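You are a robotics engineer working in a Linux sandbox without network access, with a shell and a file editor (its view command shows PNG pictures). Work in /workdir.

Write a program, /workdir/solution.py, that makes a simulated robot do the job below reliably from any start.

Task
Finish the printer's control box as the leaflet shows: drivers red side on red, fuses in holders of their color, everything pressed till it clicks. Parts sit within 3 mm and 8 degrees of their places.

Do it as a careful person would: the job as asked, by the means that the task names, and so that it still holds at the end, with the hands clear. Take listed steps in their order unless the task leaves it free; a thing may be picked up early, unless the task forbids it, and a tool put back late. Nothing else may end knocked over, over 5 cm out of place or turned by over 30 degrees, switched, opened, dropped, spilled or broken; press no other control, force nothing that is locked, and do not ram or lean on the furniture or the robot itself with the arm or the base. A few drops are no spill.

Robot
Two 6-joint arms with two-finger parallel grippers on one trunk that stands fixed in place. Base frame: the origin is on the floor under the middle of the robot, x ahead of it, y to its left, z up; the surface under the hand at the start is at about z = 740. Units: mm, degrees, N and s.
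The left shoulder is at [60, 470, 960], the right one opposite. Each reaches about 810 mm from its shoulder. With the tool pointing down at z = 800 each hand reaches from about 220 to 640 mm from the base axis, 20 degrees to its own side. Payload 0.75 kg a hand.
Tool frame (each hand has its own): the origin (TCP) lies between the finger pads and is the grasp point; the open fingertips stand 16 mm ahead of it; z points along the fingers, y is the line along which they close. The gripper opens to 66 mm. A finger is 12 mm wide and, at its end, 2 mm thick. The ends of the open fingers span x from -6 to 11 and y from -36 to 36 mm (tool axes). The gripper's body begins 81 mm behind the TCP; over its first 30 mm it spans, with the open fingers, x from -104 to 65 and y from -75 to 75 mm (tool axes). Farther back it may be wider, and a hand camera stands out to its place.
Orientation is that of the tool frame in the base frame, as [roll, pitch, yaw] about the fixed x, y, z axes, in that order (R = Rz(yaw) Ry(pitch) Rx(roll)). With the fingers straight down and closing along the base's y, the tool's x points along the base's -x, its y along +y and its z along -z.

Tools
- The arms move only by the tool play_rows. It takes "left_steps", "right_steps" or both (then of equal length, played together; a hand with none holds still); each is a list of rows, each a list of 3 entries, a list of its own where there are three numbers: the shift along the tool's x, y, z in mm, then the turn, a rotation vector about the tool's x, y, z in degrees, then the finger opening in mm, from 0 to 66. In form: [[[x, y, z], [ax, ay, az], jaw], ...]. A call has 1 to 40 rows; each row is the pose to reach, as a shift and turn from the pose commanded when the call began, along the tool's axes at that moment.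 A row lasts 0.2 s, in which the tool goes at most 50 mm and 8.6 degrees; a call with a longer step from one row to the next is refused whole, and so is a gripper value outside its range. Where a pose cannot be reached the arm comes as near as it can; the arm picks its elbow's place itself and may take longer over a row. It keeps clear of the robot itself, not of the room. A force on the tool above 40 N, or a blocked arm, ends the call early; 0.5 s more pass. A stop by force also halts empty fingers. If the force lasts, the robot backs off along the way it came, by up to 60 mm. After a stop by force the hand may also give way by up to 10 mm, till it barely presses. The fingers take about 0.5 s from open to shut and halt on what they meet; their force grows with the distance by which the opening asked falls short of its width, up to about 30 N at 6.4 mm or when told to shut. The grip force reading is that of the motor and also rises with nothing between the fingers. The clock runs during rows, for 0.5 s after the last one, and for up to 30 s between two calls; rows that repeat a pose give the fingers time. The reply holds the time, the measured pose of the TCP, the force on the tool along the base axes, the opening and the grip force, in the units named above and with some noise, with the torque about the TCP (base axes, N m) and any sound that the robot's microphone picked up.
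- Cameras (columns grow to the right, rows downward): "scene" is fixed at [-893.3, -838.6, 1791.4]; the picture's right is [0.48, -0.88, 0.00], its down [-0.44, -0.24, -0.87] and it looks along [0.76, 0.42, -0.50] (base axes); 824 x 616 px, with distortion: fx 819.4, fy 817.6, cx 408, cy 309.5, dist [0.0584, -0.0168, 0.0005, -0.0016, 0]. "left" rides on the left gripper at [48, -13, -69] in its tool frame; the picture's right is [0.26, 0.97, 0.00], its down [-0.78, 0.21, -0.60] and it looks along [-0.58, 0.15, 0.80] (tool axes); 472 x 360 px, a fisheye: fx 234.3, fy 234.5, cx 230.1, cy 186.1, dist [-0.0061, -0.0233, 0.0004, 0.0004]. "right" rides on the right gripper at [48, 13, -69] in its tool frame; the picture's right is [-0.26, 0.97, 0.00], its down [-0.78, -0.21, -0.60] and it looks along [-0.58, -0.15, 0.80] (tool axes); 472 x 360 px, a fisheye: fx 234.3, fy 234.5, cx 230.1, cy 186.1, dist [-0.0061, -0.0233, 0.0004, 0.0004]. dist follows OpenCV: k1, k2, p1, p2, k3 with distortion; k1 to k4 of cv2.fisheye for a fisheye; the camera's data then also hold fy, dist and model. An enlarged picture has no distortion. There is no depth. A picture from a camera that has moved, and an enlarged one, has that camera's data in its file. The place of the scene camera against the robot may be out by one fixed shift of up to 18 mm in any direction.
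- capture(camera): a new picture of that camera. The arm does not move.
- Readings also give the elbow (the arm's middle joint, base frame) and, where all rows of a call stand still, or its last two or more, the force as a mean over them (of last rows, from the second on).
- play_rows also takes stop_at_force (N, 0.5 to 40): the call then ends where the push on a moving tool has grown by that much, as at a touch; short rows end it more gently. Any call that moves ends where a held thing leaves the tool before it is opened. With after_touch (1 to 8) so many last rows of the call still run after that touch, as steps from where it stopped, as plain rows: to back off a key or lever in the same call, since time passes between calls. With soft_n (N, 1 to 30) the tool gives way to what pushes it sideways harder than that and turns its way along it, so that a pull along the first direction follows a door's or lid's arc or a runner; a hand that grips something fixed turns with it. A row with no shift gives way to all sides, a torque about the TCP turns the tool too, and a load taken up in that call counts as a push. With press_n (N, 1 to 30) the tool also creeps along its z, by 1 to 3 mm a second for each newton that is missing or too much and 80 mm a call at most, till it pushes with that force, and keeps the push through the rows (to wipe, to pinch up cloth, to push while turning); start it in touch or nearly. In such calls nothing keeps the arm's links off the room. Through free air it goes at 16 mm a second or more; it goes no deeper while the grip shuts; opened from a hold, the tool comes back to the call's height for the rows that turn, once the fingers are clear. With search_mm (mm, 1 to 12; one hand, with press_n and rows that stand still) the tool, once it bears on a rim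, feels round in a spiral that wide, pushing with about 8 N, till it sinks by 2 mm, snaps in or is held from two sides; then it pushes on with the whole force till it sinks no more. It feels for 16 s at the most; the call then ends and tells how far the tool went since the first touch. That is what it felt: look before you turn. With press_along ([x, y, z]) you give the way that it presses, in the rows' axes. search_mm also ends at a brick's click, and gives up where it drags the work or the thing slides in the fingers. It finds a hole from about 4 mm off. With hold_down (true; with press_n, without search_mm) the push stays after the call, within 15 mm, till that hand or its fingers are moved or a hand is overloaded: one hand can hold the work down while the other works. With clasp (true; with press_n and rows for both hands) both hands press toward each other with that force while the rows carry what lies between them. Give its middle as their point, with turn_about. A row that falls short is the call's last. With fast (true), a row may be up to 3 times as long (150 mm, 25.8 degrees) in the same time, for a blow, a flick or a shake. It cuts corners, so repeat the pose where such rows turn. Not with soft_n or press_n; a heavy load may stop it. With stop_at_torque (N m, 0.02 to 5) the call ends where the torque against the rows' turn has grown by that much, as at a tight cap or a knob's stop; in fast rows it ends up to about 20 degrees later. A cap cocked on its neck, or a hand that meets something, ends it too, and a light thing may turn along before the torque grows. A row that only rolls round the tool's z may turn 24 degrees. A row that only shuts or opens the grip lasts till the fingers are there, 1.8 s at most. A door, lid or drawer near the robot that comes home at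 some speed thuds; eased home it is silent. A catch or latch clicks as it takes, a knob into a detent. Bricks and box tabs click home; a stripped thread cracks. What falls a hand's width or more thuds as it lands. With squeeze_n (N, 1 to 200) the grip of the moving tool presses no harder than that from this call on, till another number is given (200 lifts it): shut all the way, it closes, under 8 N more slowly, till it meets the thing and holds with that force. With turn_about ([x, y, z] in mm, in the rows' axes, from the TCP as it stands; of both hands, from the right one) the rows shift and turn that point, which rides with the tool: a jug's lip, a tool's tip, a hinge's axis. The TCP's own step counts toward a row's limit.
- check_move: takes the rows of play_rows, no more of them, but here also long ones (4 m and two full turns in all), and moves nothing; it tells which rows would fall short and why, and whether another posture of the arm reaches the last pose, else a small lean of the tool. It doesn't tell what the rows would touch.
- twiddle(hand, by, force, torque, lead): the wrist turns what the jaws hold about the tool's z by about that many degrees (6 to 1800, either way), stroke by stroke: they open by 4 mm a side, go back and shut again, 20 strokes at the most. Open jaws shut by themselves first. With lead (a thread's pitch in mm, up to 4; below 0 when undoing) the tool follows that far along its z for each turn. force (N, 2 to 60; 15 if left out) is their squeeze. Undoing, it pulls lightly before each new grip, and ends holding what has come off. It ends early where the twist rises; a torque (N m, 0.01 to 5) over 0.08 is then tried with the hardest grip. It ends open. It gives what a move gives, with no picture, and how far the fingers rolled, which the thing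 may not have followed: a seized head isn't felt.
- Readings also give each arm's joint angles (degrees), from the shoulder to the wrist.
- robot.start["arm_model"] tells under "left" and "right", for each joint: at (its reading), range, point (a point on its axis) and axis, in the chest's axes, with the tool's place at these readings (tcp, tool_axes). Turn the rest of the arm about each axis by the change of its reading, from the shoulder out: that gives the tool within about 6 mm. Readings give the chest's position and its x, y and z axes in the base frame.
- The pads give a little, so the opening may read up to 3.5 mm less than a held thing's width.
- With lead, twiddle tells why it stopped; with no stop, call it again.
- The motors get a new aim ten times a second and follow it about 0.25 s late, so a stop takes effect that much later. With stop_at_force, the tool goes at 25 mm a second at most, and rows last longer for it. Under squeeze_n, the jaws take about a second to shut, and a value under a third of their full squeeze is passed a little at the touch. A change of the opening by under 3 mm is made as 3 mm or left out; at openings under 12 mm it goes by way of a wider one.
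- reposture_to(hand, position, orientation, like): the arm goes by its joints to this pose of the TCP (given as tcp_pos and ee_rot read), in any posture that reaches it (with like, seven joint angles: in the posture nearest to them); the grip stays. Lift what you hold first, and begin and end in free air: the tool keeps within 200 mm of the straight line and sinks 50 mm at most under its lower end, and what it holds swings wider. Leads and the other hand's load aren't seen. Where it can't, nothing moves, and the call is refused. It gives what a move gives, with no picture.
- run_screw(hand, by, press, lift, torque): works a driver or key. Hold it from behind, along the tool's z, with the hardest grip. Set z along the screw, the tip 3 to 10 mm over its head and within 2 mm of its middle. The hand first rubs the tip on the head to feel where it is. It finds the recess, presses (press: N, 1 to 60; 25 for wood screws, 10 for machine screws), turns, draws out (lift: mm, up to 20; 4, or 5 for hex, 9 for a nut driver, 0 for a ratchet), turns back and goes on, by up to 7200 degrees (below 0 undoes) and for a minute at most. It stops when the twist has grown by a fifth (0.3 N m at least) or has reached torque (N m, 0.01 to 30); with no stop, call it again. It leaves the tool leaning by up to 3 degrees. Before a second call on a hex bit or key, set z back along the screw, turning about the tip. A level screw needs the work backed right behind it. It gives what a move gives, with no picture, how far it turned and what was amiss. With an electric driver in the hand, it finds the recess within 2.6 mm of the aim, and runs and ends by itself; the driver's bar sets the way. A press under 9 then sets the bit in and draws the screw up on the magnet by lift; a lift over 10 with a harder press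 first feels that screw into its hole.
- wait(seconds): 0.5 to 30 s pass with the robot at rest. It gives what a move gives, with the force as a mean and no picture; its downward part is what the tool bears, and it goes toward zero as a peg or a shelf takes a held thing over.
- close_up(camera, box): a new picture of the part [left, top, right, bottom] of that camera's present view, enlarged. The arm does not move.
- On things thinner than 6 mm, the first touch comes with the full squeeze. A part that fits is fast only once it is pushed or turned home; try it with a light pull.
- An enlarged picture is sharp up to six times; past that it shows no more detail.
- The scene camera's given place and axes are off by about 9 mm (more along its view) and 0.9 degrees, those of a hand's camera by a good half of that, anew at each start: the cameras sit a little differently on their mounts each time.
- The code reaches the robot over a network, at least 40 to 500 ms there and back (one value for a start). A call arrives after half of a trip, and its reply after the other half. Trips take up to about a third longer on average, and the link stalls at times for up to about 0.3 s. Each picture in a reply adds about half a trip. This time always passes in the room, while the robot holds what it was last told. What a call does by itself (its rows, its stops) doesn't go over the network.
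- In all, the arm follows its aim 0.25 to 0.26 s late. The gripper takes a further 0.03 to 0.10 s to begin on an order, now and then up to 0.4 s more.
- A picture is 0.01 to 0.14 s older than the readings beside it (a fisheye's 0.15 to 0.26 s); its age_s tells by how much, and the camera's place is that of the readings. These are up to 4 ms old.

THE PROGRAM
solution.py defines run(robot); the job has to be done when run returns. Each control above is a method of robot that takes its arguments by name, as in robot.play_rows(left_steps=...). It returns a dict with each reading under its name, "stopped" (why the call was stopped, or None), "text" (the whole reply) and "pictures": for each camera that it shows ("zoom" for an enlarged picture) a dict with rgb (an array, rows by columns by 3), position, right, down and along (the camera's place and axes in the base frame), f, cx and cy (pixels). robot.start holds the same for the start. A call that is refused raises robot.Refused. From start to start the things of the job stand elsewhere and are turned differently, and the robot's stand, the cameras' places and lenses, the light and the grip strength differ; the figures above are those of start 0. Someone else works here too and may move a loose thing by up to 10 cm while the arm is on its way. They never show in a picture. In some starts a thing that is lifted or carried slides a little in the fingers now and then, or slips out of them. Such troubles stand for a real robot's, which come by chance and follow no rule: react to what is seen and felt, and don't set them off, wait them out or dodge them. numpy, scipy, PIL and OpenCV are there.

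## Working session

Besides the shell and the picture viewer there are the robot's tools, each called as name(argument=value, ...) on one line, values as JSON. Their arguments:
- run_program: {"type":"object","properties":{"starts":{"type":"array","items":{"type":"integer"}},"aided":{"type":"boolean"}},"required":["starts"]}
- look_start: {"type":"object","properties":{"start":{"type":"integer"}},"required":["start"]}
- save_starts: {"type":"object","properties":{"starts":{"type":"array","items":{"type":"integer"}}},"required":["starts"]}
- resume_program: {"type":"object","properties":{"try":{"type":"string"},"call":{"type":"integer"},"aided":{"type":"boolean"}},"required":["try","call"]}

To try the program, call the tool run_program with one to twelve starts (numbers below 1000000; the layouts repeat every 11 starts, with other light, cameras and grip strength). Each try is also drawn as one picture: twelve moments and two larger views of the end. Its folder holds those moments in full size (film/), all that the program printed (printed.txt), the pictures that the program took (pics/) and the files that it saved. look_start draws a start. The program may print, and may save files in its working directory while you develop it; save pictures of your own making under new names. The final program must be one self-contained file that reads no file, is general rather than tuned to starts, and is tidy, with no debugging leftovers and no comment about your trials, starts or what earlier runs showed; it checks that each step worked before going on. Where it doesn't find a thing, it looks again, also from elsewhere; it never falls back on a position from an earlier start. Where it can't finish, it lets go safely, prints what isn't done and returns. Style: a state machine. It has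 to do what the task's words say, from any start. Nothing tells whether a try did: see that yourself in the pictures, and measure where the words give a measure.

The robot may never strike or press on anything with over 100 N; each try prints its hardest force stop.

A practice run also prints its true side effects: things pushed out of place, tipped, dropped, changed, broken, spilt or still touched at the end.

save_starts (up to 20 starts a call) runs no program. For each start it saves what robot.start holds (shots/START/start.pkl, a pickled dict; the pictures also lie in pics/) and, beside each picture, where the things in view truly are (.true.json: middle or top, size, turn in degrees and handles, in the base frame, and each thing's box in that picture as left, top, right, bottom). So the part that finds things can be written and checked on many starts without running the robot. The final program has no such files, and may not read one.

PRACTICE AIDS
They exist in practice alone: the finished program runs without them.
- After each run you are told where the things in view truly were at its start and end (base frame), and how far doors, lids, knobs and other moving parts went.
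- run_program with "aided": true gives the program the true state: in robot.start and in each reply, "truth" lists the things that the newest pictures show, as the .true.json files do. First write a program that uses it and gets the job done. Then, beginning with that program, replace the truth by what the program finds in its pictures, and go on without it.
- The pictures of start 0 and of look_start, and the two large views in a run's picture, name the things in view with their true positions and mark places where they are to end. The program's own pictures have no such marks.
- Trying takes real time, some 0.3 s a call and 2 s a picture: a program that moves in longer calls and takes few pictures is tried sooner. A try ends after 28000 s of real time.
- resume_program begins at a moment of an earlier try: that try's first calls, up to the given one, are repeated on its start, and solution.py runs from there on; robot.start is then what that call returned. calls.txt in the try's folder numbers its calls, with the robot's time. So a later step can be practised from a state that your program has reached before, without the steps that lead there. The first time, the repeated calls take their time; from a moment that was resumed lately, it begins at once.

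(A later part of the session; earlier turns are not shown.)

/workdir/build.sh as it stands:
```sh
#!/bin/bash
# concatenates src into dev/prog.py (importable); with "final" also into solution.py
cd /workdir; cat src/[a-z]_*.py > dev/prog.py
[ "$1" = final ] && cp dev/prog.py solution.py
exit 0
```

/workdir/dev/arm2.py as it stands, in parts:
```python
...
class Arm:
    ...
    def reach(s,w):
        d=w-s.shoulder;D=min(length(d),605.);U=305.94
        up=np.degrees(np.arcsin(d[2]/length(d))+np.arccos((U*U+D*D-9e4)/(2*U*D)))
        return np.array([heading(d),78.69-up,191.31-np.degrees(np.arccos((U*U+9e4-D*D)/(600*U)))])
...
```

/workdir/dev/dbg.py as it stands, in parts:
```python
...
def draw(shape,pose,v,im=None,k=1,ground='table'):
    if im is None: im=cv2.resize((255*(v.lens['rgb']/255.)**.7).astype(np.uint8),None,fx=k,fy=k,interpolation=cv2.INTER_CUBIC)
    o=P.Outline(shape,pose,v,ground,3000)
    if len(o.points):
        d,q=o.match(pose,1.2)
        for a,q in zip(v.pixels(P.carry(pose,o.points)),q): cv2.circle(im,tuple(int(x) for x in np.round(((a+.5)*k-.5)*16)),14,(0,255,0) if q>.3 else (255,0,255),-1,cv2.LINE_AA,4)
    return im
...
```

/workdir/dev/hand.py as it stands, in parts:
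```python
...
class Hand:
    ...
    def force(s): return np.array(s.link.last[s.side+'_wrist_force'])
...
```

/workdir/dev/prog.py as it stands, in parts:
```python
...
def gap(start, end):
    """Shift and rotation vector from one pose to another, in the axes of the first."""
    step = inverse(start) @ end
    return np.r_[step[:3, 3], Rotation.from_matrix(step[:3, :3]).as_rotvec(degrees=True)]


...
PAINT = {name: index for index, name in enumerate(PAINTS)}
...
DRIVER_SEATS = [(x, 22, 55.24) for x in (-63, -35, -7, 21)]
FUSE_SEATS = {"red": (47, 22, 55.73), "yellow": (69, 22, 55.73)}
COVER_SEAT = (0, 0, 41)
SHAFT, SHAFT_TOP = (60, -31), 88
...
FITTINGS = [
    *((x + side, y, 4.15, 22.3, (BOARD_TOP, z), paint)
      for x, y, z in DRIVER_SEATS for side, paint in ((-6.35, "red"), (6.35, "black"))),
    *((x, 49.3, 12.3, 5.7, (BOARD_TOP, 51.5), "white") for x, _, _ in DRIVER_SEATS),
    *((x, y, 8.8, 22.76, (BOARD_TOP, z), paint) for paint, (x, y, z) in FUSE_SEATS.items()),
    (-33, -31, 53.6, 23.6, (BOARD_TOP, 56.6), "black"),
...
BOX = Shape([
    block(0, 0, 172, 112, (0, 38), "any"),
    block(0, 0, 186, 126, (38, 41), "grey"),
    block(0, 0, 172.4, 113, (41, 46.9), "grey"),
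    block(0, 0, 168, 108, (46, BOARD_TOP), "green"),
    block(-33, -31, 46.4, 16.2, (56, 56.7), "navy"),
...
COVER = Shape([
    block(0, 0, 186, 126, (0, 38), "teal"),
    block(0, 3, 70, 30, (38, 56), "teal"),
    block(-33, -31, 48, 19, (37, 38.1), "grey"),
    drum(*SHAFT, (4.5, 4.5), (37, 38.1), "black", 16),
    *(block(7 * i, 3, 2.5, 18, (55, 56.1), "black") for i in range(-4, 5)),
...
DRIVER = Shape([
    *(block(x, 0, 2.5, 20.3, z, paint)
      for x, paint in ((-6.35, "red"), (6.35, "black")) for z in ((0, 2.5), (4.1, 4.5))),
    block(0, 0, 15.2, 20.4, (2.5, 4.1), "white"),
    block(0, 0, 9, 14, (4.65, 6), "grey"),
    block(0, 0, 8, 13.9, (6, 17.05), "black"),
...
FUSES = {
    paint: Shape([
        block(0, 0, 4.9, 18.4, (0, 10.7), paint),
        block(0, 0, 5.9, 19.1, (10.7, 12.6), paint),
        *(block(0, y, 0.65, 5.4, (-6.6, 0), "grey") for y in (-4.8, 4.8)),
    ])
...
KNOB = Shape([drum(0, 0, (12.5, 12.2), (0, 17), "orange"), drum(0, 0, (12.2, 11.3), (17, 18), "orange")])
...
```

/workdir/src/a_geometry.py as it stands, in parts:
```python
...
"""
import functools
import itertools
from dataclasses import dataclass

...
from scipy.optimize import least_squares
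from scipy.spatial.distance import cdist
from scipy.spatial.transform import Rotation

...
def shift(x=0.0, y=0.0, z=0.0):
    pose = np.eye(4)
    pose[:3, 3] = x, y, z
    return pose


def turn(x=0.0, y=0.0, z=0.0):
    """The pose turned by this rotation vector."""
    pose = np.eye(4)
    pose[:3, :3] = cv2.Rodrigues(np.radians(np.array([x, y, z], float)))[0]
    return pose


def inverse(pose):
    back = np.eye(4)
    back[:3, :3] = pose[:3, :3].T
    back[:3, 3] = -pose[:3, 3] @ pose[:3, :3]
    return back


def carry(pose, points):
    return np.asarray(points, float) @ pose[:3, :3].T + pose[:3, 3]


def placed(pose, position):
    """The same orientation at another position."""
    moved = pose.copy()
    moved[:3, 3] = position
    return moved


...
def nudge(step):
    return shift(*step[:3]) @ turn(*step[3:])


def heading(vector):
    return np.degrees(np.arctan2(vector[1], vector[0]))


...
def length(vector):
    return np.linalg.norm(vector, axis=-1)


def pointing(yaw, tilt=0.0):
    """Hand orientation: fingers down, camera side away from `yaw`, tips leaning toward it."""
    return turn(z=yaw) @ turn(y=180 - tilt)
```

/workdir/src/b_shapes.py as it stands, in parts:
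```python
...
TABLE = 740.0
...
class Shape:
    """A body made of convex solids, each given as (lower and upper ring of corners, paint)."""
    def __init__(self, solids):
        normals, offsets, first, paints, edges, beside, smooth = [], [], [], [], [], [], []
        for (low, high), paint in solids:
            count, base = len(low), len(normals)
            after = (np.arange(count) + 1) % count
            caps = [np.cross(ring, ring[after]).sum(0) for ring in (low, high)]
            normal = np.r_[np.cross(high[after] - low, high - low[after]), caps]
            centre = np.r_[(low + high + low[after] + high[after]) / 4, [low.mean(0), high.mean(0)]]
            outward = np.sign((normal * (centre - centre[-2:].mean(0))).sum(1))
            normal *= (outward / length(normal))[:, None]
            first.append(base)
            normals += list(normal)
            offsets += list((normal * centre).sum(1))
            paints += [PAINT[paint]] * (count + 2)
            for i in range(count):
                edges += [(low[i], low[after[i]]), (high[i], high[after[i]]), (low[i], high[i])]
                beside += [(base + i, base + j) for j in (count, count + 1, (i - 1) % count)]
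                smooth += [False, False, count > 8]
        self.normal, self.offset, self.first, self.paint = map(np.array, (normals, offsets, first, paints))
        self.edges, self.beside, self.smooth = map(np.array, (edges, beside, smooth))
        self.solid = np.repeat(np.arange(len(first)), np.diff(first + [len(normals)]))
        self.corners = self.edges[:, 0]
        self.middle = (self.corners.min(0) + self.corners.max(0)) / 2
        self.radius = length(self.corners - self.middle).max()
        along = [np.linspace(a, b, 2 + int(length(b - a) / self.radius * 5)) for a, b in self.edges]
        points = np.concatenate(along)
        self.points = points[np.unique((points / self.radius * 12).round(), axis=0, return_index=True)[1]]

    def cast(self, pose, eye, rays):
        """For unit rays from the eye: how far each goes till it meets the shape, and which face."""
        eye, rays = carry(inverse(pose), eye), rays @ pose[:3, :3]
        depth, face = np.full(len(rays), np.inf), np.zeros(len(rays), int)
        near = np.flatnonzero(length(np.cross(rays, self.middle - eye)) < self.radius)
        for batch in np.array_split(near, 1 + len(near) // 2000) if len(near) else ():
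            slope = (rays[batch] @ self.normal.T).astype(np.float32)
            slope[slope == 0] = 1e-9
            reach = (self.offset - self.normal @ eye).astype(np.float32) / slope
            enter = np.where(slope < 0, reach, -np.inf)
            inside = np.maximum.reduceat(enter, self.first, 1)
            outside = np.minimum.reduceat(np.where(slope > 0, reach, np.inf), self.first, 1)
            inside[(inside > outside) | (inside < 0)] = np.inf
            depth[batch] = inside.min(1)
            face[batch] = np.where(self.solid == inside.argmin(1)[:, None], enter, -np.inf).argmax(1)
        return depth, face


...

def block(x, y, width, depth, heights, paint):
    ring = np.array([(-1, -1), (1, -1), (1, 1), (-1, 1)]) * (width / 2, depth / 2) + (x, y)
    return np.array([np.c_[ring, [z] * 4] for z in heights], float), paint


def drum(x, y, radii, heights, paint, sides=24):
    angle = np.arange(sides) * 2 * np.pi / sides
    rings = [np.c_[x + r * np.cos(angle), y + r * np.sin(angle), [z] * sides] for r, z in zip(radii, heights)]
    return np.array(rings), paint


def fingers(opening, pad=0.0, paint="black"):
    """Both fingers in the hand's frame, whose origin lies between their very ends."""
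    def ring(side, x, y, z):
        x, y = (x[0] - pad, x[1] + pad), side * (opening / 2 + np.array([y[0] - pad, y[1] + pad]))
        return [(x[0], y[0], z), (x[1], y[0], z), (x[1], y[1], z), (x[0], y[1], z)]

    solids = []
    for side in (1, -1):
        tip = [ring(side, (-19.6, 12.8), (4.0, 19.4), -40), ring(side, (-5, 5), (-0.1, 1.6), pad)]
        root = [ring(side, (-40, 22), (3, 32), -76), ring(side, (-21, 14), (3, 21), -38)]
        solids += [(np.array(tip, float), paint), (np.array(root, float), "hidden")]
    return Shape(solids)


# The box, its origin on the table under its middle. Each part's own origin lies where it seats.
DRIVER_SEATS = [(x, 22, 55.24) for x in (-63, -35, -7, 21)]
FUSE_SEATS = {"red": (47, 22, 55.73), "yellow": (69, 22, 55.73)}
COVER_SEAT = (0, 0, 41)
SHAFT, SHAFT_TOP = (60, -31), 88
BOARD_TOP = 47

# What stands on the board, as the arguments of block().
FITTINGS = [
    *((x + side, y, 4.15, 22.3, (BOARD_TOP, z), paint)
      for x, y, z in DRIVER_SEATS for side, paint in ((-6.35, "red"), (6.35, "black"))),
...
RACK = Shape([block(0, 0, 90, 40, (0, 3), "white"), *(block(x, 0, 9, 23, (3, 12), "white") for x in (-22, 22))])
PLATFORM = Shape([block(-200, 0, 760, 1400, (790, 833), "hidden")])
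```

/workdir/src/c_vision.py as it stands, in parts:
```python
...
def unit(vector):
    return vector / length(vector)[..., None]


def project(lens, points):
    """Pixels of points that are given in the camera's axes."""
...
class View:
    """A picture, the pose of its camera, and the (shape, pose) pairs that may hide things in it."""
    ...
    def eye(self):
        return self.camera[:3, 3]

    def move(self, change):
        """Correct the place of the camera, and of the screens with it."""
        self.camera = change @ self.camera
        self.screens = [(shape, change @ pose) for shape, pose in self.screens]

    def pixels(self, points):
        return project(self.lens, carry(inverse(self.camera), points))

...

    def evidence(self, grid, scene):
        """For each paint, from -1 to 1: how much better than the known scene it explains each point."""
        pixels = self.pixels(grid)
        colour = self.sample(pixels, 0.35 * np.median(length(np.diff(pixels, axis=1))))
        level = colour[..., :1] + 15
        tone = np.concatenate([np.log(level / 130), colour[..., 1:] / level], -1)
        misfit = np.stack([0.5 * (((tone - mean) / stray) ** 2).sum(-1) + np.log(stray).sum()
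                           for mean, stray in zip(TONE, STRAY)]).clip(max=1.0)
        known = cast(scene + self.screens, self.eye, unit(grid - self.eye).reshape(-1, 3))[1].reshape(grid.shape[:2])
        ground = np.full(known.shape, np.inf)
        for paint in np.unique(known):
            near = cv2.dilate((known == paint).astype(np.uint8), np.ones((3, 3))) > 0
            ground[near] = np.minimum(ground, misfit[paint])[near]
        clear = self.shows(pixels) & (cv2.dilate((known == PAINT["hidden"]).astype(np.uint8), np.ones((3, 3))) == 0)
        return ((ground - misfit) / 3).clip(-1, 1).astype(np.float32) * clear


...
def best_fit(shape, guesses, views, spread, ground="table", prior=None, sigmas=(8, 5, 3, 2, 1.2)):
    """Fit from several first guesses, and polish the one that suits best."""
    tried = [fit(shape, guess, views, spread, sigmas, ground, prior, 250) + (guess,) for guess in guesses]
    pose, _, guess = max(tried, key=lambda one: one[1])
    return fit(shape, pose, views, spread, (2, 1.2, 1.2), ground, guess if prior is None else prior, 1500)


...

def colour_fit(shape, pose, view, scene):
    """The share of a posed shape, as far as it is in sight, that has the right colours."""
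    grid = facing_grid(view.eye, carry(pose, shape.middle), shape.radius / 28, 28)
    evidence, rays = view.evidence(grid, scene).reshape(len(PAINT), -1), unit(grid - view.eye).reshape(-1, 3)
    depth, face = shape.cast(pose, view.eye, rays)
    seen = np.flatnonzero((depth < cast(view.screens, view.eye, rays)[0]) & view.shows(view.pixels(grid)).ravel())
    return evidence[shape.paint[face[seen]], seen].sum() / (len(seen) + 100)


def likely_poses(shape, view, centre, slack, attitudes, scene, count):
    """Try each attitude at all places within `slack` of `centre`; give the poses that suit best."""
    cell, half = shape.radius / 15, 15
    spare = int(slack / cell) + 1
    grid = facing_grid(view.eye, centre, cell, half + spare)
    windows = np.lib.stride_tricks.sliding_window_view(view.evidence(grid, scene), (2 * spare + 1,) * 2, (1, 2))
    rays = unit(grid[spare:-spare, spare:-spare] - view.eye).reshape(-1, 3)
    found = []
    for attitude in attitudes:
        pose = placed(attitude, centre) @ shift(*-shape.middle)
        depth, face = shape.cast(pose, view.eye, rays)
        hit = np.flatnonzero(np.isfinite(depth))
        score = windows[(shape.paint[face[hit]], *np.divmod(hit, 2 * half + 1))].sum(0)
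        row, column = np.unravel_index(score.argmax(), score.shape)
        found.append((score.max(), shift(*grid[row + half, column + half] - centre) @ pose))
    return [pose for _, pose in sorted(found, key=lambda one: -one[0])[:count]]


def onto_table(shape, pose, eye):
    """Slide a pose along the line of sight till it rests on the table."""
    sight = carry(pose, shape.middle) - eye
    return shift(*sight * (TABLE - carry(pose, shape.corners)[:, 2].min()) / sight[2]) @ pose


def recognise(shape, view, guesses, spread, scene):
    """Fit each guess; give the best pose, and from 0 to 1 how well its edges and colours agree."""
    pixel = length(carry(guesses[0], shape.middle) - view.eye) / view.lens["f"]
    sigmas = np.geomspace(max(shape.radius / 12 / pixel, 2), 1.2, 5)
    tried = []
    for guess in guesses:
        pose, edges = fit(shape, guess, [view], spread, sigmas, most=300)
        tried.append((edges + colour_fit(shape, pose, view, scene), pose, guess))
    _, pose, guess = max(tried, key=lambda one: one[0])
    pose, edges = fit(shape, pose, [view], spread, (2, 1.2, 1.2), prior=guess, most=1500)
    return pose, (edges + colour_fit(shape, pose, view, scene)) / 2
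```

```bash
cd /workdir && python3 - <<'E'
import re
def sub(f,a,b,n=1):
    s=open(f).read(); assert s.count(a)>=1,(f,a); open(f,'w').write(s.replace(a,b) if n==0 else s.replace(a,b,n))
f='src/b_shapes.py'
sub(f,"""        normals, offsets, first, paints, edges, beside, smooth = [], [], [], [], [], [], []
""","""        self.solids = list(solids)
        normals, offsets, first, paints, edges, beside, smooth = [], [], [], [], [], [], []
""")
sub(f,"for (low, high), paint in solids:","for (low, high), paint in self.solids:")
sub(f,"""    def cast(self, pose, eye, rays):""","""    def joined(self, other, pose):
        return Shape(self.solids + [(carry(pose, rings), paint) for rings, paint in other.solids])

    def distance(self, pose, points):
        \"\"\"How far, at the least, each point lies outside the shape.\"\"\"
        points = carry(inverse(pose), points)
        apart = length(points - self.middle) - self.radius
        near = apart < 50
        if near.any():
            apart[near] = np.maximum.reduceat(points[near] @ self.normal.T - self.offset, self.first, 1).min(1)
        return apart

    def cast(self, pose, eye, rays):""")
sub(f,"""def block(x, y""","""def clearance(hull, scene):
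    \"\"\"How far a hull, given as points with radii, stays from a list of (shape, pose).\"\"\"
    return min((shape.distance(pose, hull[:, :3]) - hull[:, 3]).min() for shape, pose in scene)


def block(x, y""")
sub(f,"""def fingers(opening, pad=0.0, paint="black"):""","""@functools.lru_cache
def fingers(opening, pad=0.0):""")
sub(f,"(np.array(tip, float), paint)",'(np.array(tip, float), "black")')
sub(f,"""    return Shape(solids)

""","""    return Shape(solids)


@functools.lru_cache
def gripper(opening, outward):
    \"\"\"The fingers with the camera, the body and the wrist behind them.\"\"\"
    return Shape(fingers(opening).solids + [
        block(45, -13 * outward, 32, 36, (-100, -72), "hidden"),
        block(-22, 0, 170, 150, (-160, -97), "hidden"),
        drum(0, 0, (50, 50), (-260, -160), "hidden", 8),
    ])

""")
sub(f,"""PLATFORM = Shape([block(-200, 0, 760, 1400, (790, 833), "hidden")])
""","""FOREARM_SHAPE = Shape([block(150, 0, 380, 90, (-45, 45), "hidden")])

# What is fixed: the table, the robot's own stand, and the far end of the table with the leaflet.
TABLE_TOP = Shape([block(500, 0, 3000, 3000, (TABLE - 300, TABLE), "table")]), shift()
STAND = Shape([block(-200, 0, 760, 1400, (790, 833), "hidden")]), shift()
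FAR_END = Shape([block(200, 0, 400, 2000, (-100, 600), "hidden")]), shift(725, 0, TABLE) @ turn(y=15)
""")
f='src/c_vision.py'
sub(f,'''    def move(self, change):
        """Correct the place of the camera, and of the screens with it."""
        self.camera = change @ self.camera
        self.screens = [(shape, change @ pose) for shape, pose in self.screens]

''','')
sub(f,'def evidence(self, grid, scene):','def evidence(self, grid):')
sub(f,'how much better than the known scene it explains','how much better than what is known it explains')
sub(f,'cast(scene + self.screens,','cast(self.screens,')
sub(f,'def colour_fit(shape, pose, view, scene)','def colour_fit(shape, pose, view)')
sub(f,'view.evidence(grid, scene)','view.evidence(grid)',0)
sub(f,'attitudes, scene, count','attitudes, count')
sub(f,'guesses, spread, scene)','guesses, spread)')
sub(f,'colour_fit(shape, pose, view, scene)','colour_fit(shape, pose, view)',0)
sub(f,'''def onto_table(shape, pose, eye):
    """Slide a pose along the line of sight till it rests on the table."""
    sight = carry(pose, shape.middle) - eye
    return shift(*sight * (TABLE - carry(pose, shape.corners)[:, 2].min()) / sight[2]) @ pose
''','''def peaks(evidence, grid, size, count):
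    """The points of a grid at which the evidence forms a patch of about this radius."""
    sigma = 0.45 * size / length(grid[0, 1] - grid[0, 0])
    patch = cv2.GaussianBlur(evidence.clip(0), (0, 0), sigma)
    patch -= cv2.GaussianBlur(patch, (0, 0), 3 * sigma)
    tops = (patch == cv2.dilate(patch, np.ones((int(4 * sigma) | 1,) * 2))) & (patch > 0.08)
    return grid[tops][np.argsort(-patch[tops])[:count]]


def landed(shape, pose, eye, scene):
    """Slide a pose along the line of sight till it rests on the table or on a thing of the scene."""
    sight = unit(carry(pose, shape.middle) - eye)
    pose = shift(*sight * (TABLE - carry(pose, shape.corners)[:, 2].min()) / sight[2]) @ pose
    while scene and clearance(solid_hull(shape, pose), scene) < -3:
        pose = shift(*-sight) @ pose
    return pose
''')
sub('src/b_shapes.py','def clearance(hull','''def solid_hull(shape, pose):
    return np.c_[carry(pose, shape.points), np.zeros(len(shape.points))]


def clearance(hull''')
E
cat > src/d_arm.py <<'E'
# ---------------------------------------------------------------------------------------------
# The arms
# ---------------------------------------------------------------------------------------------

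TIP = shift(3.1, 0, 16.5)       # from the TCP to the hand's frame
WRIST = (-3.1, 0, -216.3)       # the middle of the wrist in the hand's frame
UPPER_ARM, FOREARM, STRETCH = np.hypot(60, 300), 300.0, 599.0
LOWEST = np.array([-120, -100, 8, -120, 14, -166])
HIGHEST = np.array([120, 68, 172, 120, 121, 166])
STIFFNESS = np.array([43, 265, 227, 10.9, 37, 10.4])    # of the joints, in N m a radian
FRICTION = np.array([0.33, 0.8, 0.55, 0.7, 0.5, 0.7])   # how far each trails its aim
SAG = np.array([0, -0.45, 0.1, 0, 0, 0])
UP = np.array([0.0, 0.0, 1.0])


class Trouble(Exception):
    """A step did not work."""


def lattice(*axes):
    return np.stack(np.meshgrid(*axes), -1).reshape(-1, len(axes))


@functools.lru_cache
def gripper_hull(opening, outward):
    """Points on the gripper in the hand's frame, each with the radius that it stands for."""
    groups = []
    for back in (0, 3, 6, 10, 15, 22, 30, 40, 55, 75):
        share = min(back / 40, 1.4)
        across = opening / 2 + np.array([4 * share, 1.6 + 17.8 * share])
        along = np.linspace(-5 - 14.6 * share, 5 + 7.8 * share, 4)
        groups.append((lattice(along, np.r_[across, -across], [-back]), 0.04 * back))
    groups.append((lattice((36, 53), (-10 - 13 * outward, 10 - 13 * outward), (-79, -92)), 9))
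    groups.append((lattice(np.linspace(-97, 52, 8), np.linspace(-66, 66, 7), [-107]), 14))
    groups.append((lattice((-95, -45, 5, 50), (-64, 0, 64), (-140,)), 22))
    groups.append((lattice([0], [0], (-180, -216)), 50))
    return np.concatenate([np.c_[points, [radius] * len(points)] for points, radius in groups])


class Link:
    """The robot, and what it last reported."""

    def __init__(self, robot):
        self.robot, self.latest, self.sounds = robot, robot.start, []

    def call(self, name, **arguments):
        try:
            reply = getattr(self.robot, name)(**arguments)
        except self.robot.Refused as refusal:
            raise Trouble(f"{name} was refused: {refusal}") from None
        if "left_tcp_pos" in reply:
            self.latest = reply
        if reply.get("heard"):
            self.sounds.append(str(reply["heard"]))
        return reply


class Hand:
    """One arm. Joint angles are as the motors count them; poses are where the hand truly is."""

    def __init__(self, link, side):
        self.link, self.side, self.outward = link, side, 1 if side == "left" else -1
        self.shoulder = np.add(link.latest["arm_model"][side]["point"][1], link.latest["chest position"])
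        self.error = np.zeros(12)   # offsets of the joints, then of the hand on the wrist
        self.aim, self.jaw = self.angles, min(self.width, 66.0)
        self.lags = {}              # how far the joints trailed, by the ways in which they moved
        self.load = self.hold = self.held_width = None  # the thing in the fingers, and its pose there
        picture = link.latest["pictures"][side]
        self.lens = {key: value for key, value in picture.items() if key != "rgb"}
        axes = Rotation.from_matrix(np.transpose([picture[key] for key in ("right", "down", "along")]))
        self.camera = inverse(self.pose) @ shift(*picture["position"]) @ turn(*axes.as_rotvec(degrees=True))
        self.home = shift(self.shoulder[0] + 250, self.shoulder[1] * 0.9, TABLE + 260) @ pointing(0)

    # Readings

    @property
    def width(self):
        return self.link.latest[f"{self.side}_grip_width"]

    @property
    def angles(self):
        reading = self.link.latest
        rotation = Rotation.from_euler("xyz", reading[f"{self.side}_ee_rot"], degrees=True)
        return self.solve(shift(*reading[f"{self.side}_tcp_pos"]) @ turn(*rotation.as_rotvec(degrees=True)) @ TIP)

    @property
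    def pose(self):
        return self.pose_at(self.angles)

    @property
    def slipped(self):
        return self.load is not None and self.width < self.held_width * 0.5

    # Kinematics

    def elbow(self, q):
        return shift(*self.shoulder) @ turn(z=q[0]) @ turn(y=q[1]) @ shift(60, 0, 300) @ turn(y=q[2] - 90)

    def forward(self, q):
        wrist = self.elbow(q) @ shift(FOREARM) @ turn(x=q[3]) @ turn(y=q[4]) @ turn(x=q[5]) @ turn(y=90)
        return wrist @ shift(*np.negative(WRIST))

    def reach_for(self, wrist):
        """The first three angles, which bring the wrist to this point or as near as they can."""
        way = wrist - self.shoulder
        span = np.clip(length(way), 100, STRETCH)
        raised, bend = np.degrees(np.arccos([
            (UPPER_ARM ** 2 + span ** 2 - FOREARM ** 2) / (2 * UPPER_ARM * span),
            (UPPER_ARM ** 2 + FOREARM ** 2 - span ** 2) / (2 * UPPER_ARM * FOREARM)]))
        crank = heading((300, 60))
        return np.array([heading(way), heading((way[2], length(way[:2]))) - raised - crank, 180 + crank - bend])

    def solve(self, pose):
        arm = self.reach_for(carry(pose, WRIST))
        m = inverse(turn(z=arm[0]) @ turn(y=arm[1] + arm[2] - 90)) @ pose @ turn(y=-90)
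        wrist = np.arctan2(m[1, 0], -m[2, 0]), np.arccos(np.clip(m[0, 0], -1, 1)), np.arctan2(m[0, 1], m[0, 2])
        return np.r_[arm, np.degrees(wrist)]

    def pose_at(self, q, error=None):
        error = self.error if error is None else error
        return self.forward(q + error[:6]) @ nudge(error[6:])

    def joints(self, pose):
        return self.solve(pose @ inverse(nudge(self.error[6:]))) - self.error[:6]

    def strain(self, pose):
        """How awkward a pose is for this arm: 0 if easy, infinite if out of its reach."""
        if not 230 < length(carry(pose, WRIST) - self.shoulder) < STRETCH - 4:
            return np.inf
        q = self.joints(pose)
        room = np.minimum(q - LOWEST, HIGHEST - q)
        if room.min() < 0:
            return np.inf
        tight = np.maximum(1 - room / (10, 5, 45, 40, 12, 20), 0)
        return tight @ (1, 1, 3, 1, 2, 3) + abs(q[3]) / 100 + abs(q[5]) / 300

    # The room that the arm takes up

    def hull(self, pose, opening=None):
        points = gripper_hull(round(self.width if opening is None else opening), self.outward)
        return np.c_[carry(pose, points[:, :3]), points[:, 3]]

    def bulk(self, q):
        """The hull together with the forearm and the load."""
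        pose, forearm = self.pose_at(q), carry(self.elbow(q), lattice(np.linspace(0, FOREARM, 6), [0], [0]))
        load = [solid_hull(self.load.shape, pose @ self.hold)] if self.load else []
        return np.vstack([self.hull(pose, max(self.width, self.jaw)), np.c_[forearm, [45] * 6], *load])

    def solids(self, q=None):
        q = self.angles if q is None else q
        return [(gripper(round(self.width), self.outward), self.pose_at(q)), (FOREARM_SHAPE, self.elbow(q))]

    # Paths, as lists of joint angles

    def straight(self, start, end, step=12.0):
        way = gap(start, end)
        rows = int(max(length(way[:3]) / step, length(way[3:]) / 3))
        return [self.joints(start @ nudge(way * share)) for share in np.linspace(0, 1, 2 + rows)[1:]]

    def sweep(self, start, end):
        """The wrist goes straight while its own joints turn evenly."""
        first, last = (carry(self.forward(q), WRIST) for q in (start, end))
        rows = int(max(length(last - first) / 30, np.abs(end - start)[3:].max() / 6))
        return [np.r_[self.reach_for(first + (last - first) * share), (start + (end - start) * share)[3:]]
                for share in np.linspace(0, 1, 2 + rows)]

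    # Moving

    def play(self, path, jaw=None, rest=0):
        """Aim at each set of angles in turn, and stay on the last for `rest` more rows."""
        self.jaw = self.jaw if jaw is None else float(np.clip(jaw, 0, 66))
        aims = [self.aim]
        for q in path:
            step = gap(self.forward(aims[-1]), self.forward(q))
            aims += list(np.linspace(aims[-1], q, 2 + int(max(length(step[:3]) / 42, length(step[3:]) / 7.5)))[1:])
        aims = aims[1:] + aims[-1:] * rest
        for first in range(0, len(aims), 40):
            batch, origin = aims[first:first + 40], self.forward(self.aim) @ inverse(TIP)
            steps = [gap(origin, self.forward(q) @ inverse(TIP)).tolist() for q in batch]
            reply = self.link.call("play_rows", **{f"{self.side}_steps": [[s[:3], s[3:], self.jaw] for s in steps]})
            problem = reply["stopped"] or ("out of reach" in reply["text"] and "out of reach")
            self.aim = self.angles if problem else batch[-1]
            if problem:
                raise Trouble(f"the {self.side} hand stopped: {problem}")
            if self.slipped:
                raise Trouble(f"the {self.side} hand has lost the {self.load.kind.name}")

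    def settle(self):
        """Command the pose that the hand is in, so that its aim is known."""
        self.aim = self.angles
        pose = self.forward(self.aim) @ inverse(TIP)
        orientation = Rotation.from_matrix(pose[:3, :3]).as_euler("xyz", degrees=True)
        self.link.call("reposture_to", hand=self.side, position=pose[:3, 3].tolist(), orientation=orientation.tolist())

    def grip(self, jaw):
        self.play([], jaw, rest=5)

    def relax(self):
        """Stop pushing on whatever the hand touches."""
        self.play([self.angles + SAG], rest=2)

    def glide(self, goal, step=12.0, jaw=None, rest=1):
        """Go straight from where the hand is, the joints trailing as they do now."""
        lag = self.aim - self.angles
        self.play([q + lag for q in self.straight(self.pose, goal, step)], jaw, rest)

    def back_off(self, way):
        """Go straight by this vector, the joints' friction being taken up first."""
        path = self.straight(self.pose, shift(*way) @ self.pose, 8)
        sense = np.tanh((path[0] - self.angles) / 0.1)
        self.play([q + sense * FRICTION + SAG for q in path], rest=2)

    def line_up(self, goal, way, tolerance, tries=4):
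        """Run up to a pose along `way`, again and again, till the aim makes up for the joints' friction."""
        end = self.joints(goal)
        run = end - self.joints(shift(*-20 * way) @ goal)
        sense = np.where(run < -0.05, -1, 1)
        run = sense * np.maximum(np.abs(run), 2.8 * FRICTION)
        lag = self.lags.setdefault(tuple(sense), sense * FRICTION + SAG)
        for _ in range(tries):
            self.play([end + lag - run * share for share in (1, 1, 1, 0.8, 0.6, 0.4, 0.2, 0.08, 0)], rest=2)
            lag += (end - self.angles).clip(-2, 2)
            miss, askew = self.pose[:3, 3] - goal[:3, 3], length(gap(goal, self.pose)[3:])
            if max(length(np.cross(miss, way)), abs(miss @ way) / 2, askew / 2) < tolerance:
                break

    def give(self, force):
        """By how much the joints' aims must lead for the fingertips to push with this force."""
        q = self.angles
        moves = np.array([self.forward(q + step)[:3, 3] - self.forward(q)[:3, 3] for step in 0.01 * np.eye(6)])
        return np.degrees(moves @ force / np.radians(0.01) / 1000 / STIFFNESS)

    # Looking

    def view(self, picture, screens):
        return View(picture, self.pose @ self.camera, [(fingers(round(self.width), 0.8), self.pose), *screens])

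    def overview(self, screens=()):
        return self.view(self.link.call("capture", camera=self.side)["pictures"][self.side], screens)

    def close_up(self, point, radius, screens=()):
        """An enlarged picture of what lies within `radius` of a point."""
        seen = carry(inverse(self.pose @ self.camera), point)
        half = np.clip(self.lens["f"] * np.arctan(radius / length(seen)), 30, 170)
        middle = np.clip(project(self.lens, seen), half, (472 - half, 360 - half))
        box = [float(edge) for edge in (*middle - half, *middle + half)]
        return self.view(self.link.call("close_up", camera=self.side, box=box)["pictures"]["zoom"], screens)

    def calibrate_camera(self):
        """Find from the sight of its own fingers where the camera sits on the hand."""
        view = View(self.overview().lens, self.camera)
        sight = unit(-view.eye)
        guesses = [shift(*sight * depth + (x, y, 0)) for x, y, depth in lattice((-5, 0, 5), (-5, 0, 5), (-8, 0, 8))]
        pose, score = best_fit(fingers(self.width), guesses, [view], (8, 8, 8, 0.1, 0.1, 0.1), "any", shift())
        if score > 0.6:
            self.camera = inverse(pose) @ self.camera
        return score > 0.6


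def calibrate_arms(hands, sightings):
    """Find the arms' errors from (hand, angles, pose in its frame) of one thing that stands on the table.

    Gives that thing's pose, and by how much the sightings still disagree.
    """
    usual = np.tile([1, 0.8, 1, 2.5, 2, 3, 3, 3, 3, 0.6, 0.6, 0.6], 2)

    def standing(x):
        return shift(x[0], x[1], TABLE) @ turn(z=x[2])

    def gaps(x):
        errors = dict(zip(hands, x[3:].reshape(2, 12)))
        return np.array([gap(standing(x), hand.pose_at(q, errors[hand]) @ seen) for hand, q, seen in sightings])

    def misfit(x):
        return np.r_[(gaps(x) / (1, 1, 1.5, 0.35, 0.35, 0.35)).ravel(), x[3:] / usual]

    hand, q, seen = sightings[0]
    first = hand.pose_at(q) @ seen
    found = least_squares(misfit, np.r_[first[:2, 3], heading(first[:, 0]), np.zeros(24)], loss="soft_l1").x
    hands[0].error, hands[1].error = found[3:].reshape(2, 12)
    return standing(found), length(gaps(found)[:, :3]).max()


E
./build.sh; cd dev; python3 -c "import prog"; cd ..; python3 - <<'E'
import cv2,pickle,numpy as np,json
ims=[]
for n in (11,13,16,18):
    d=pickle.load(open(f'data/{n}.pkl','rb'))
    e=[e for e in d['D'] if e['kind']=='fish'][2]
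    ims.append(e['pic']['rgb'])
cv2.imwrite('/tmp/m.png',np.vstack([np.hstack(ims[:2]),np.hstack(ims[2:])])[...,::-1])
E
```

```text
(no output)
```

View /tmp/m.png

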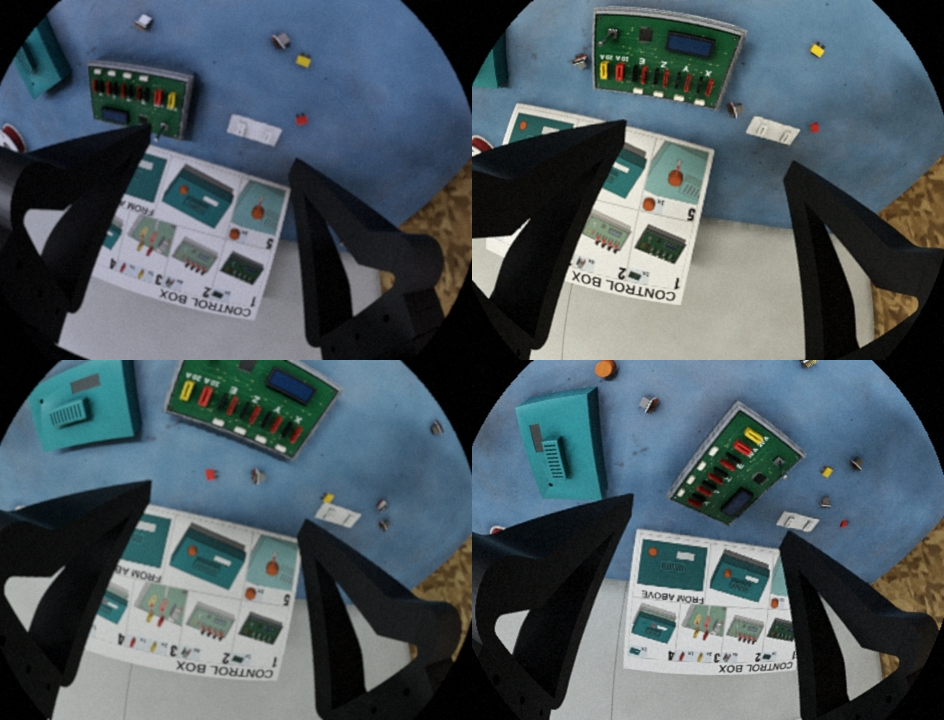

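```bash
cd /workdir && cat > src/e_bench.py <<'E'
# ---------------------------------------------------------------------------------------------
# The things of the job
# ---------------------------------------------------------------------------------------------

X, Y, Z = np.eye(3)


@dataclass(eq=False)
class Grip:
    """A way to take hold of a thing, in its own frame."""
    centre: tuple       # the point between the pads
    axis: np.ndarray    # the line along which they close
    width: float
    depth: float        # how far the fingertips reach past the centre
    firm: bool = True   # fit for handing over, and not only for a short carry

    def from_above(self):
        """The two hand poses that take this grip along the thing's own vertical."""
        return [shift(*self.centre) @ pointing(heading(self.axis) + side) @ shift(z=self.depth) for side in (90, -90)]


@dataclass(eq=False)
class Kind:
    name: str
    shape: Shape
    paints: tuple           # the colours that give it away from afar
    rests: tuple            # the attitudes in which it can lie
    grips: tuple = ()       # for picking it up
    fitting: tuple = ()     # for pressing it home
    turns: tuple = (0,)     # about its vertical, under which it fits as well
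    entry: float = 0.0      # how far above its seat it begins to go in
    play: float = 0.0       # how far off it may be there

    @functools.cached_property
    def attitudes(self):
        return [turn(z=yaw) @ rest for rest in self.rests for yaw in range(0, 360, 12)]


BOX_KIND = Kind("box", BOX, ("green",), (turn(),), grips=(
    *(Grip((x, y, 53), Y, depth, 3) for x, y, _, depth, _, _ in FITTINGS if y == DRIVER_SEATS[0][1]),
    *(Grip((x, y, 53), X, 16.85, 3) for x, y, _ in DRIVER_SEATS),
    *(Grip((x, -31, 53), Y, 23.6, 3) for x in (-50, -33, -16)),
    Grip((-33, -31, 53), X, 53.6, 3)))
DRIVER_KIND = Kind(
    "driver", DRIVER, ("black", "white", "red", "gold"),
    (turn(y=-103.6), turn(y=103.6), turn(x=104), turn(x=-104), turn(), turn(x=180)),
    grips=(Grip((0, 0, 2.3), Y, 20.4, 7), Grip((0, 0, 2.3), X, 15.2, 7), Grip((0, 0, 5.8), Z, 22.6, 7, False)),
    fitting=(Grip((0, 0, 12), X, 9, 3.5), Grip((0, 0, 12), Y, 14, 3.5)), entry=5.5, play=1.0)
FUSE_KINDS = {
    paint: Kind(
        f"{paint} fuse", shape, (paint,), (turn(y=-88), turn(x=180), turn(x=90)),
        grips=(Grip((0, 0, 4), Y, 18.4, 3), Grip((0, 0, 4), X, 4.9, 4), Grip((0, 0, 3), Z, 19.2, 3, False)),
        fitting=(Grip((0, 0, 8), X, 5.9, 4),), turns=(0, 180), entry=6.6, play=1.5)
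    for paint, shape in FUSES.items()
}
COVER_KIND = Kind(
    "cover", COVER, ("teal",), (turn(),),
    grips=(Grip((0, 3, 49), Y, 30, 6, False),), fitting=(Grip((0, 3, 49), Y, 30, 7),), entry=12, play=1.5)
KNOB_GRIPS = tuple(Grip((0, 0, 9), turn(z=yaw)[:3, 0], 24.4, 4) for yaw in range(0, 180, 30))
KNOB_KIND = Kind(
    "knob", KNOB, ("orange",), (turn(), turn(x=180), turn(x=90)),
    grips=(*KNOB_GRIPS, Grip((0, 0, 9), Z, 18, 5, False)), fitting=KNOB_GRIPS,
    turns=tuple(range(0, 360, 20)), entry=8, play=1.5)
RACK_KIND = Kind("rack", RACK, ("white",), (turn(),))

# The leaflet's steps in their order: what goes where on the box.
STEPS = [
    *((DRIVER_KIND, shift(*seat)) for seat in DRIVER_SEATS),
    *((FUSE_KINDS[paint], shift(*seat)) for paint, seat in FUSE_SEATS.items()),
    (COVER_KIND, shift(*COVER_SEAT)),
    (KNOB_KIND, shift(*SHAFT, 80)),
]


class Thing:
    def __init__(self, kind, pose):
        self.kind, self.shape, self.pose = kind, kind.shape, pose

    @property
    def middle(self):
        return carry(self.pose, self.shape.middle)


class Bench:
    """What is known to lie on the table, and the steps that are left."""

    def __init__(self):
        self.things, self.steps = [], list(STEPS)

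    def all(self, kind):
        return [thing for thing in self.things if thing.kind is kind]

    @property
    def box(self):
        return next(iter(self.all(BOX_KIND)), None)

    def missing(self):
        wanted = Counter([BOX_KIND, RACK_KIND, *(kind for kind, _ in self.steps)])
        return list(wanted - Counter(thing.kind for thing in self.things))

    def scene(self, *without):
        return [(thing.shape, thing.pose) for thing in self.things if thing not in without]

    def obstacles(self, *without):
        return self.scene(*without) + [STAND, FAR_END]


E
cat > src/f_plan.py <<'E'
# ---------------------------------------------------------------------------------------------
# Planning: each choice is the cheapest of many candidates, checked for reach and for room
# ---------------------------------------------------------------------------------------------

STANDOFF = 45       # from where a hand looks at what it is about to grip
EASY_REACH = 535    # from the shoulder, with the fingers straight down


@dataclass(eq=False)
class Grasp:
    hand: Hand
    thing: Thing
    use: str            # "fit", "pass", "move" or "pull"
    grip: Grip
    pose: np.ndarray
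    hold: np.ndarray    # the thing's pose in the hand, once the fingers have squared it
    opening: float


def cheapest(options, more):
    """Of (cost, option) pairs, the one that is cheapest with the cost that `more` adds to it."""
    least, best = np.inf, None
    for cost, option in sorted(options, key=lambda pair: pair[0]):
        if cost >= least:
            break
        cost += more(option)
        if cost < least:
            least, best = cost, option
    return least, best


def crowding(hull, scene, least, ample):
    """A cost from 0 to 3 for having less than ample room; infinite under the least."""
    room = clearance(hull, scene)
    return np.inf if room < least else 3 * max(ample - room, 0) / (ample - least)


def beyond_reach(hand, point):
    return max(length((point - hand.shoulder)[:2]) - EASY_REACH, 0)


def backed(pose, distance):
    return pose @ shift(z=-distance)


class Planner:
    def __init__(self, bench, hands):
        self.bench, self.hands = bench, hands
        self.fitter, self.helper = hands
        self.random = np.random.default_rng(0)
        self.unrest = 0.1   # how much chance counts in a choice; more after a failure

    def other(self, hand):
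        return self.hands[hand is self.hands[0]]

    def chance(self):
        return self.random.uniform(0, self.unrest)

    def assign_roles(self):
        """The arm that has the box, and to a lesser degree the cover, nearer does the fitting."""
        def distance(hand):
            return sum(share * length(thing.middle - hand.shoulder)
                       for kind, share in ((BOX_KIND, 1), (COVER_KIND, 0.3)) for thing in self.bench.all(kind))

        self.fitter, self.helper = sorted(self.hands, key=distance)

    def route(self, hand, goal):
        """A path that rises as far as is needed, crosses over, and comes down on the goal."""
        scene = self.bench.obstacles() + [TABLE_TOP] + self.other(hand).solids()

        def room(path):
            return min(clearance(hand.bulk(q), scene) for q in path)

        start, end = hand.angles, hand.joints(goal)
        at_ends = min(room([start]), room([end]), 12)
        options = []
        for lift in (0, 25, 50, 80, 120, 170, 230):
            low, high = (hand.joints(shift(z=lift) @ pose) for pose in (hand.pose, goal))
            rising, across, sinking = hand.sweep(start, low), hand.sweep(low, high), hand.sweep(high, end)
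            spare = room(across)
            if room(rising + sinking) > at_ends - 4 and spare > 3:
                options.append((spare, (rising[1:] + across[1:] + sinking[1:]) if lift else across[1:]))
                if spare > min(8 + 4 * len(across), 32):
                    break
        if not options:
            raise Trouble(f"no free way for the {hand.side} hand")
        return max(options, key=lambda option: option[0])[1]

    # Looking

    def vantage(self, hand, targets, distances, tilts, dislike=lambda pose: 0, screens=()):
        """A pose from which the hand's camera sees these points past the screens."""
        point, sight = np.mean(targets, 0), unit(np.array([-0.24, 0.05 * hand.outward, 0.95]))
        scene = self.bench.obstacles() + [TABLE_TOP, *screens]
        options = []
        for yaw, tilt, distance in self.random.uniform(*np.transpose([(-110, 110), tilts, distances]), (700, 3)):
            attitude = pointing(heading(point - hand.shoulder) + yaw, tilt)
            pose = placed(attitude, point - carry(attitude, hand.camera[:3, 3] + sight * distance))
            options.append((hand.strain(pose) + dislike(pose) + self.chance(), pose))

        def more(pose):
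            eye = carry(pose, hand.camera[:3, 3])
            hidden = cast(scene, eye, unit(targets - eye))[0] < length(targets - eye) - 2
            return crowding(hand.bulk(hand.joints(pose)), scene, 18, 40) + 8 * hidden.mean()

        return cheapest(options, more)[1]

    # Gripping

    def passing(self, hand, thing, hold):
        """(cost, grip, pose on the thing) for each way in which the fitter can take it from this hold."""
        giver = [(gripper(round(thing.kind.grips[0].width), hand.outward), inverse(hold))]
        ways = []
        for grip in thing.kind.fitting:
            for pose in grip.from_above():
                hull = np.vstack([self.fitter.hull(backed(pose, back), grip.width + 9) for back in (0, 10)])
                tips = hull[:, 3] < 3
                spread = np.degrees(np.arccos(np.clip(pose[:3, 2] @ hold[2, :3], -1, 1)))
                cost = crowding(hull[tips], giver, 0.8, 2.5) + crowding(hull[~tips], giver, 8, 25)
                if np.isfinite(cost) and spread < 155:
                    ways.append((cost + max(spread - 115, 0) / 15, grip, pose))
        return ways

    def holds(self, thing, use):
        """(cost, grip, hand pose, the same if square to the thing) for each way to close on a thing."""
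        if use == "fit":
            for grip in thing.kind.fitting:
                for pose in grip.from_above():
                    yield 0, grip, thing.pose @ pose, thing.pose @ pose
            return
        floor = carry(thing.pose, thing.shape.corners)[:, 2].min() + 0.5
        skews = (0, -10, 10) if use == "pull" else (0, -12, 12, -24, 24, -36, 36)
        for grip in thing.kind.grips:
            line, at = thing.pose[:3, :3] @ grip.axis, shift(*carry(thing.pose, grip.centre))
            if abs(line[2]) > 0.65 or (use == "pass" and not grip.firm):
                continue
            for way, tilt, shallow in itertools.product((line, -line), range(-32, 49, 8), (0, 0.5 * grip.depth)):
                square = turn(z=heading(way) - 90) @ turn(x=heading((length(way[:2]), way[2]))) @ pointing(0, tilt)
                square = square @ shift(z=grip.depth)
                lowest = carry(at @ square, lattice((-5, 5), (-grip.width / 2, grip.width / 2), [0]))[:, 2].min()
                raised = shift(z=max(floor - lowest, 0) + shallow) @ at
                for skew in skews:
                    cost = abs(tilt) / 30 + (skew / 12) ** 2 + (shallow > 0) + 4 * (not grip.firm)
                    yield cost, grip, raised @ turn(z=skew) @ square, raised @ square

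    def grasp(self, hand, thing, use, dislike=lambda grasp: 0):
        """The best grasp of a thing by this hand for this use, as (cost, grasp)."""
        scene = self.bench.obstacles(thing) + [(thing.shape, thing.pose)]
        options = []
        for cost, grip, pose, square in self.holds(thing, use):
            cost += hand.strain(pose)
            for spare in (14, 7) if np.isfinite(cost) else ():
                grasp = Grasp(hand, thing, use, grip, pose, inverse(square) @ thing.pose, min(grip.width + spare, 66))
                options.append((cost + 7 / spare + dislike(grasp) + self.chance(), grasp))

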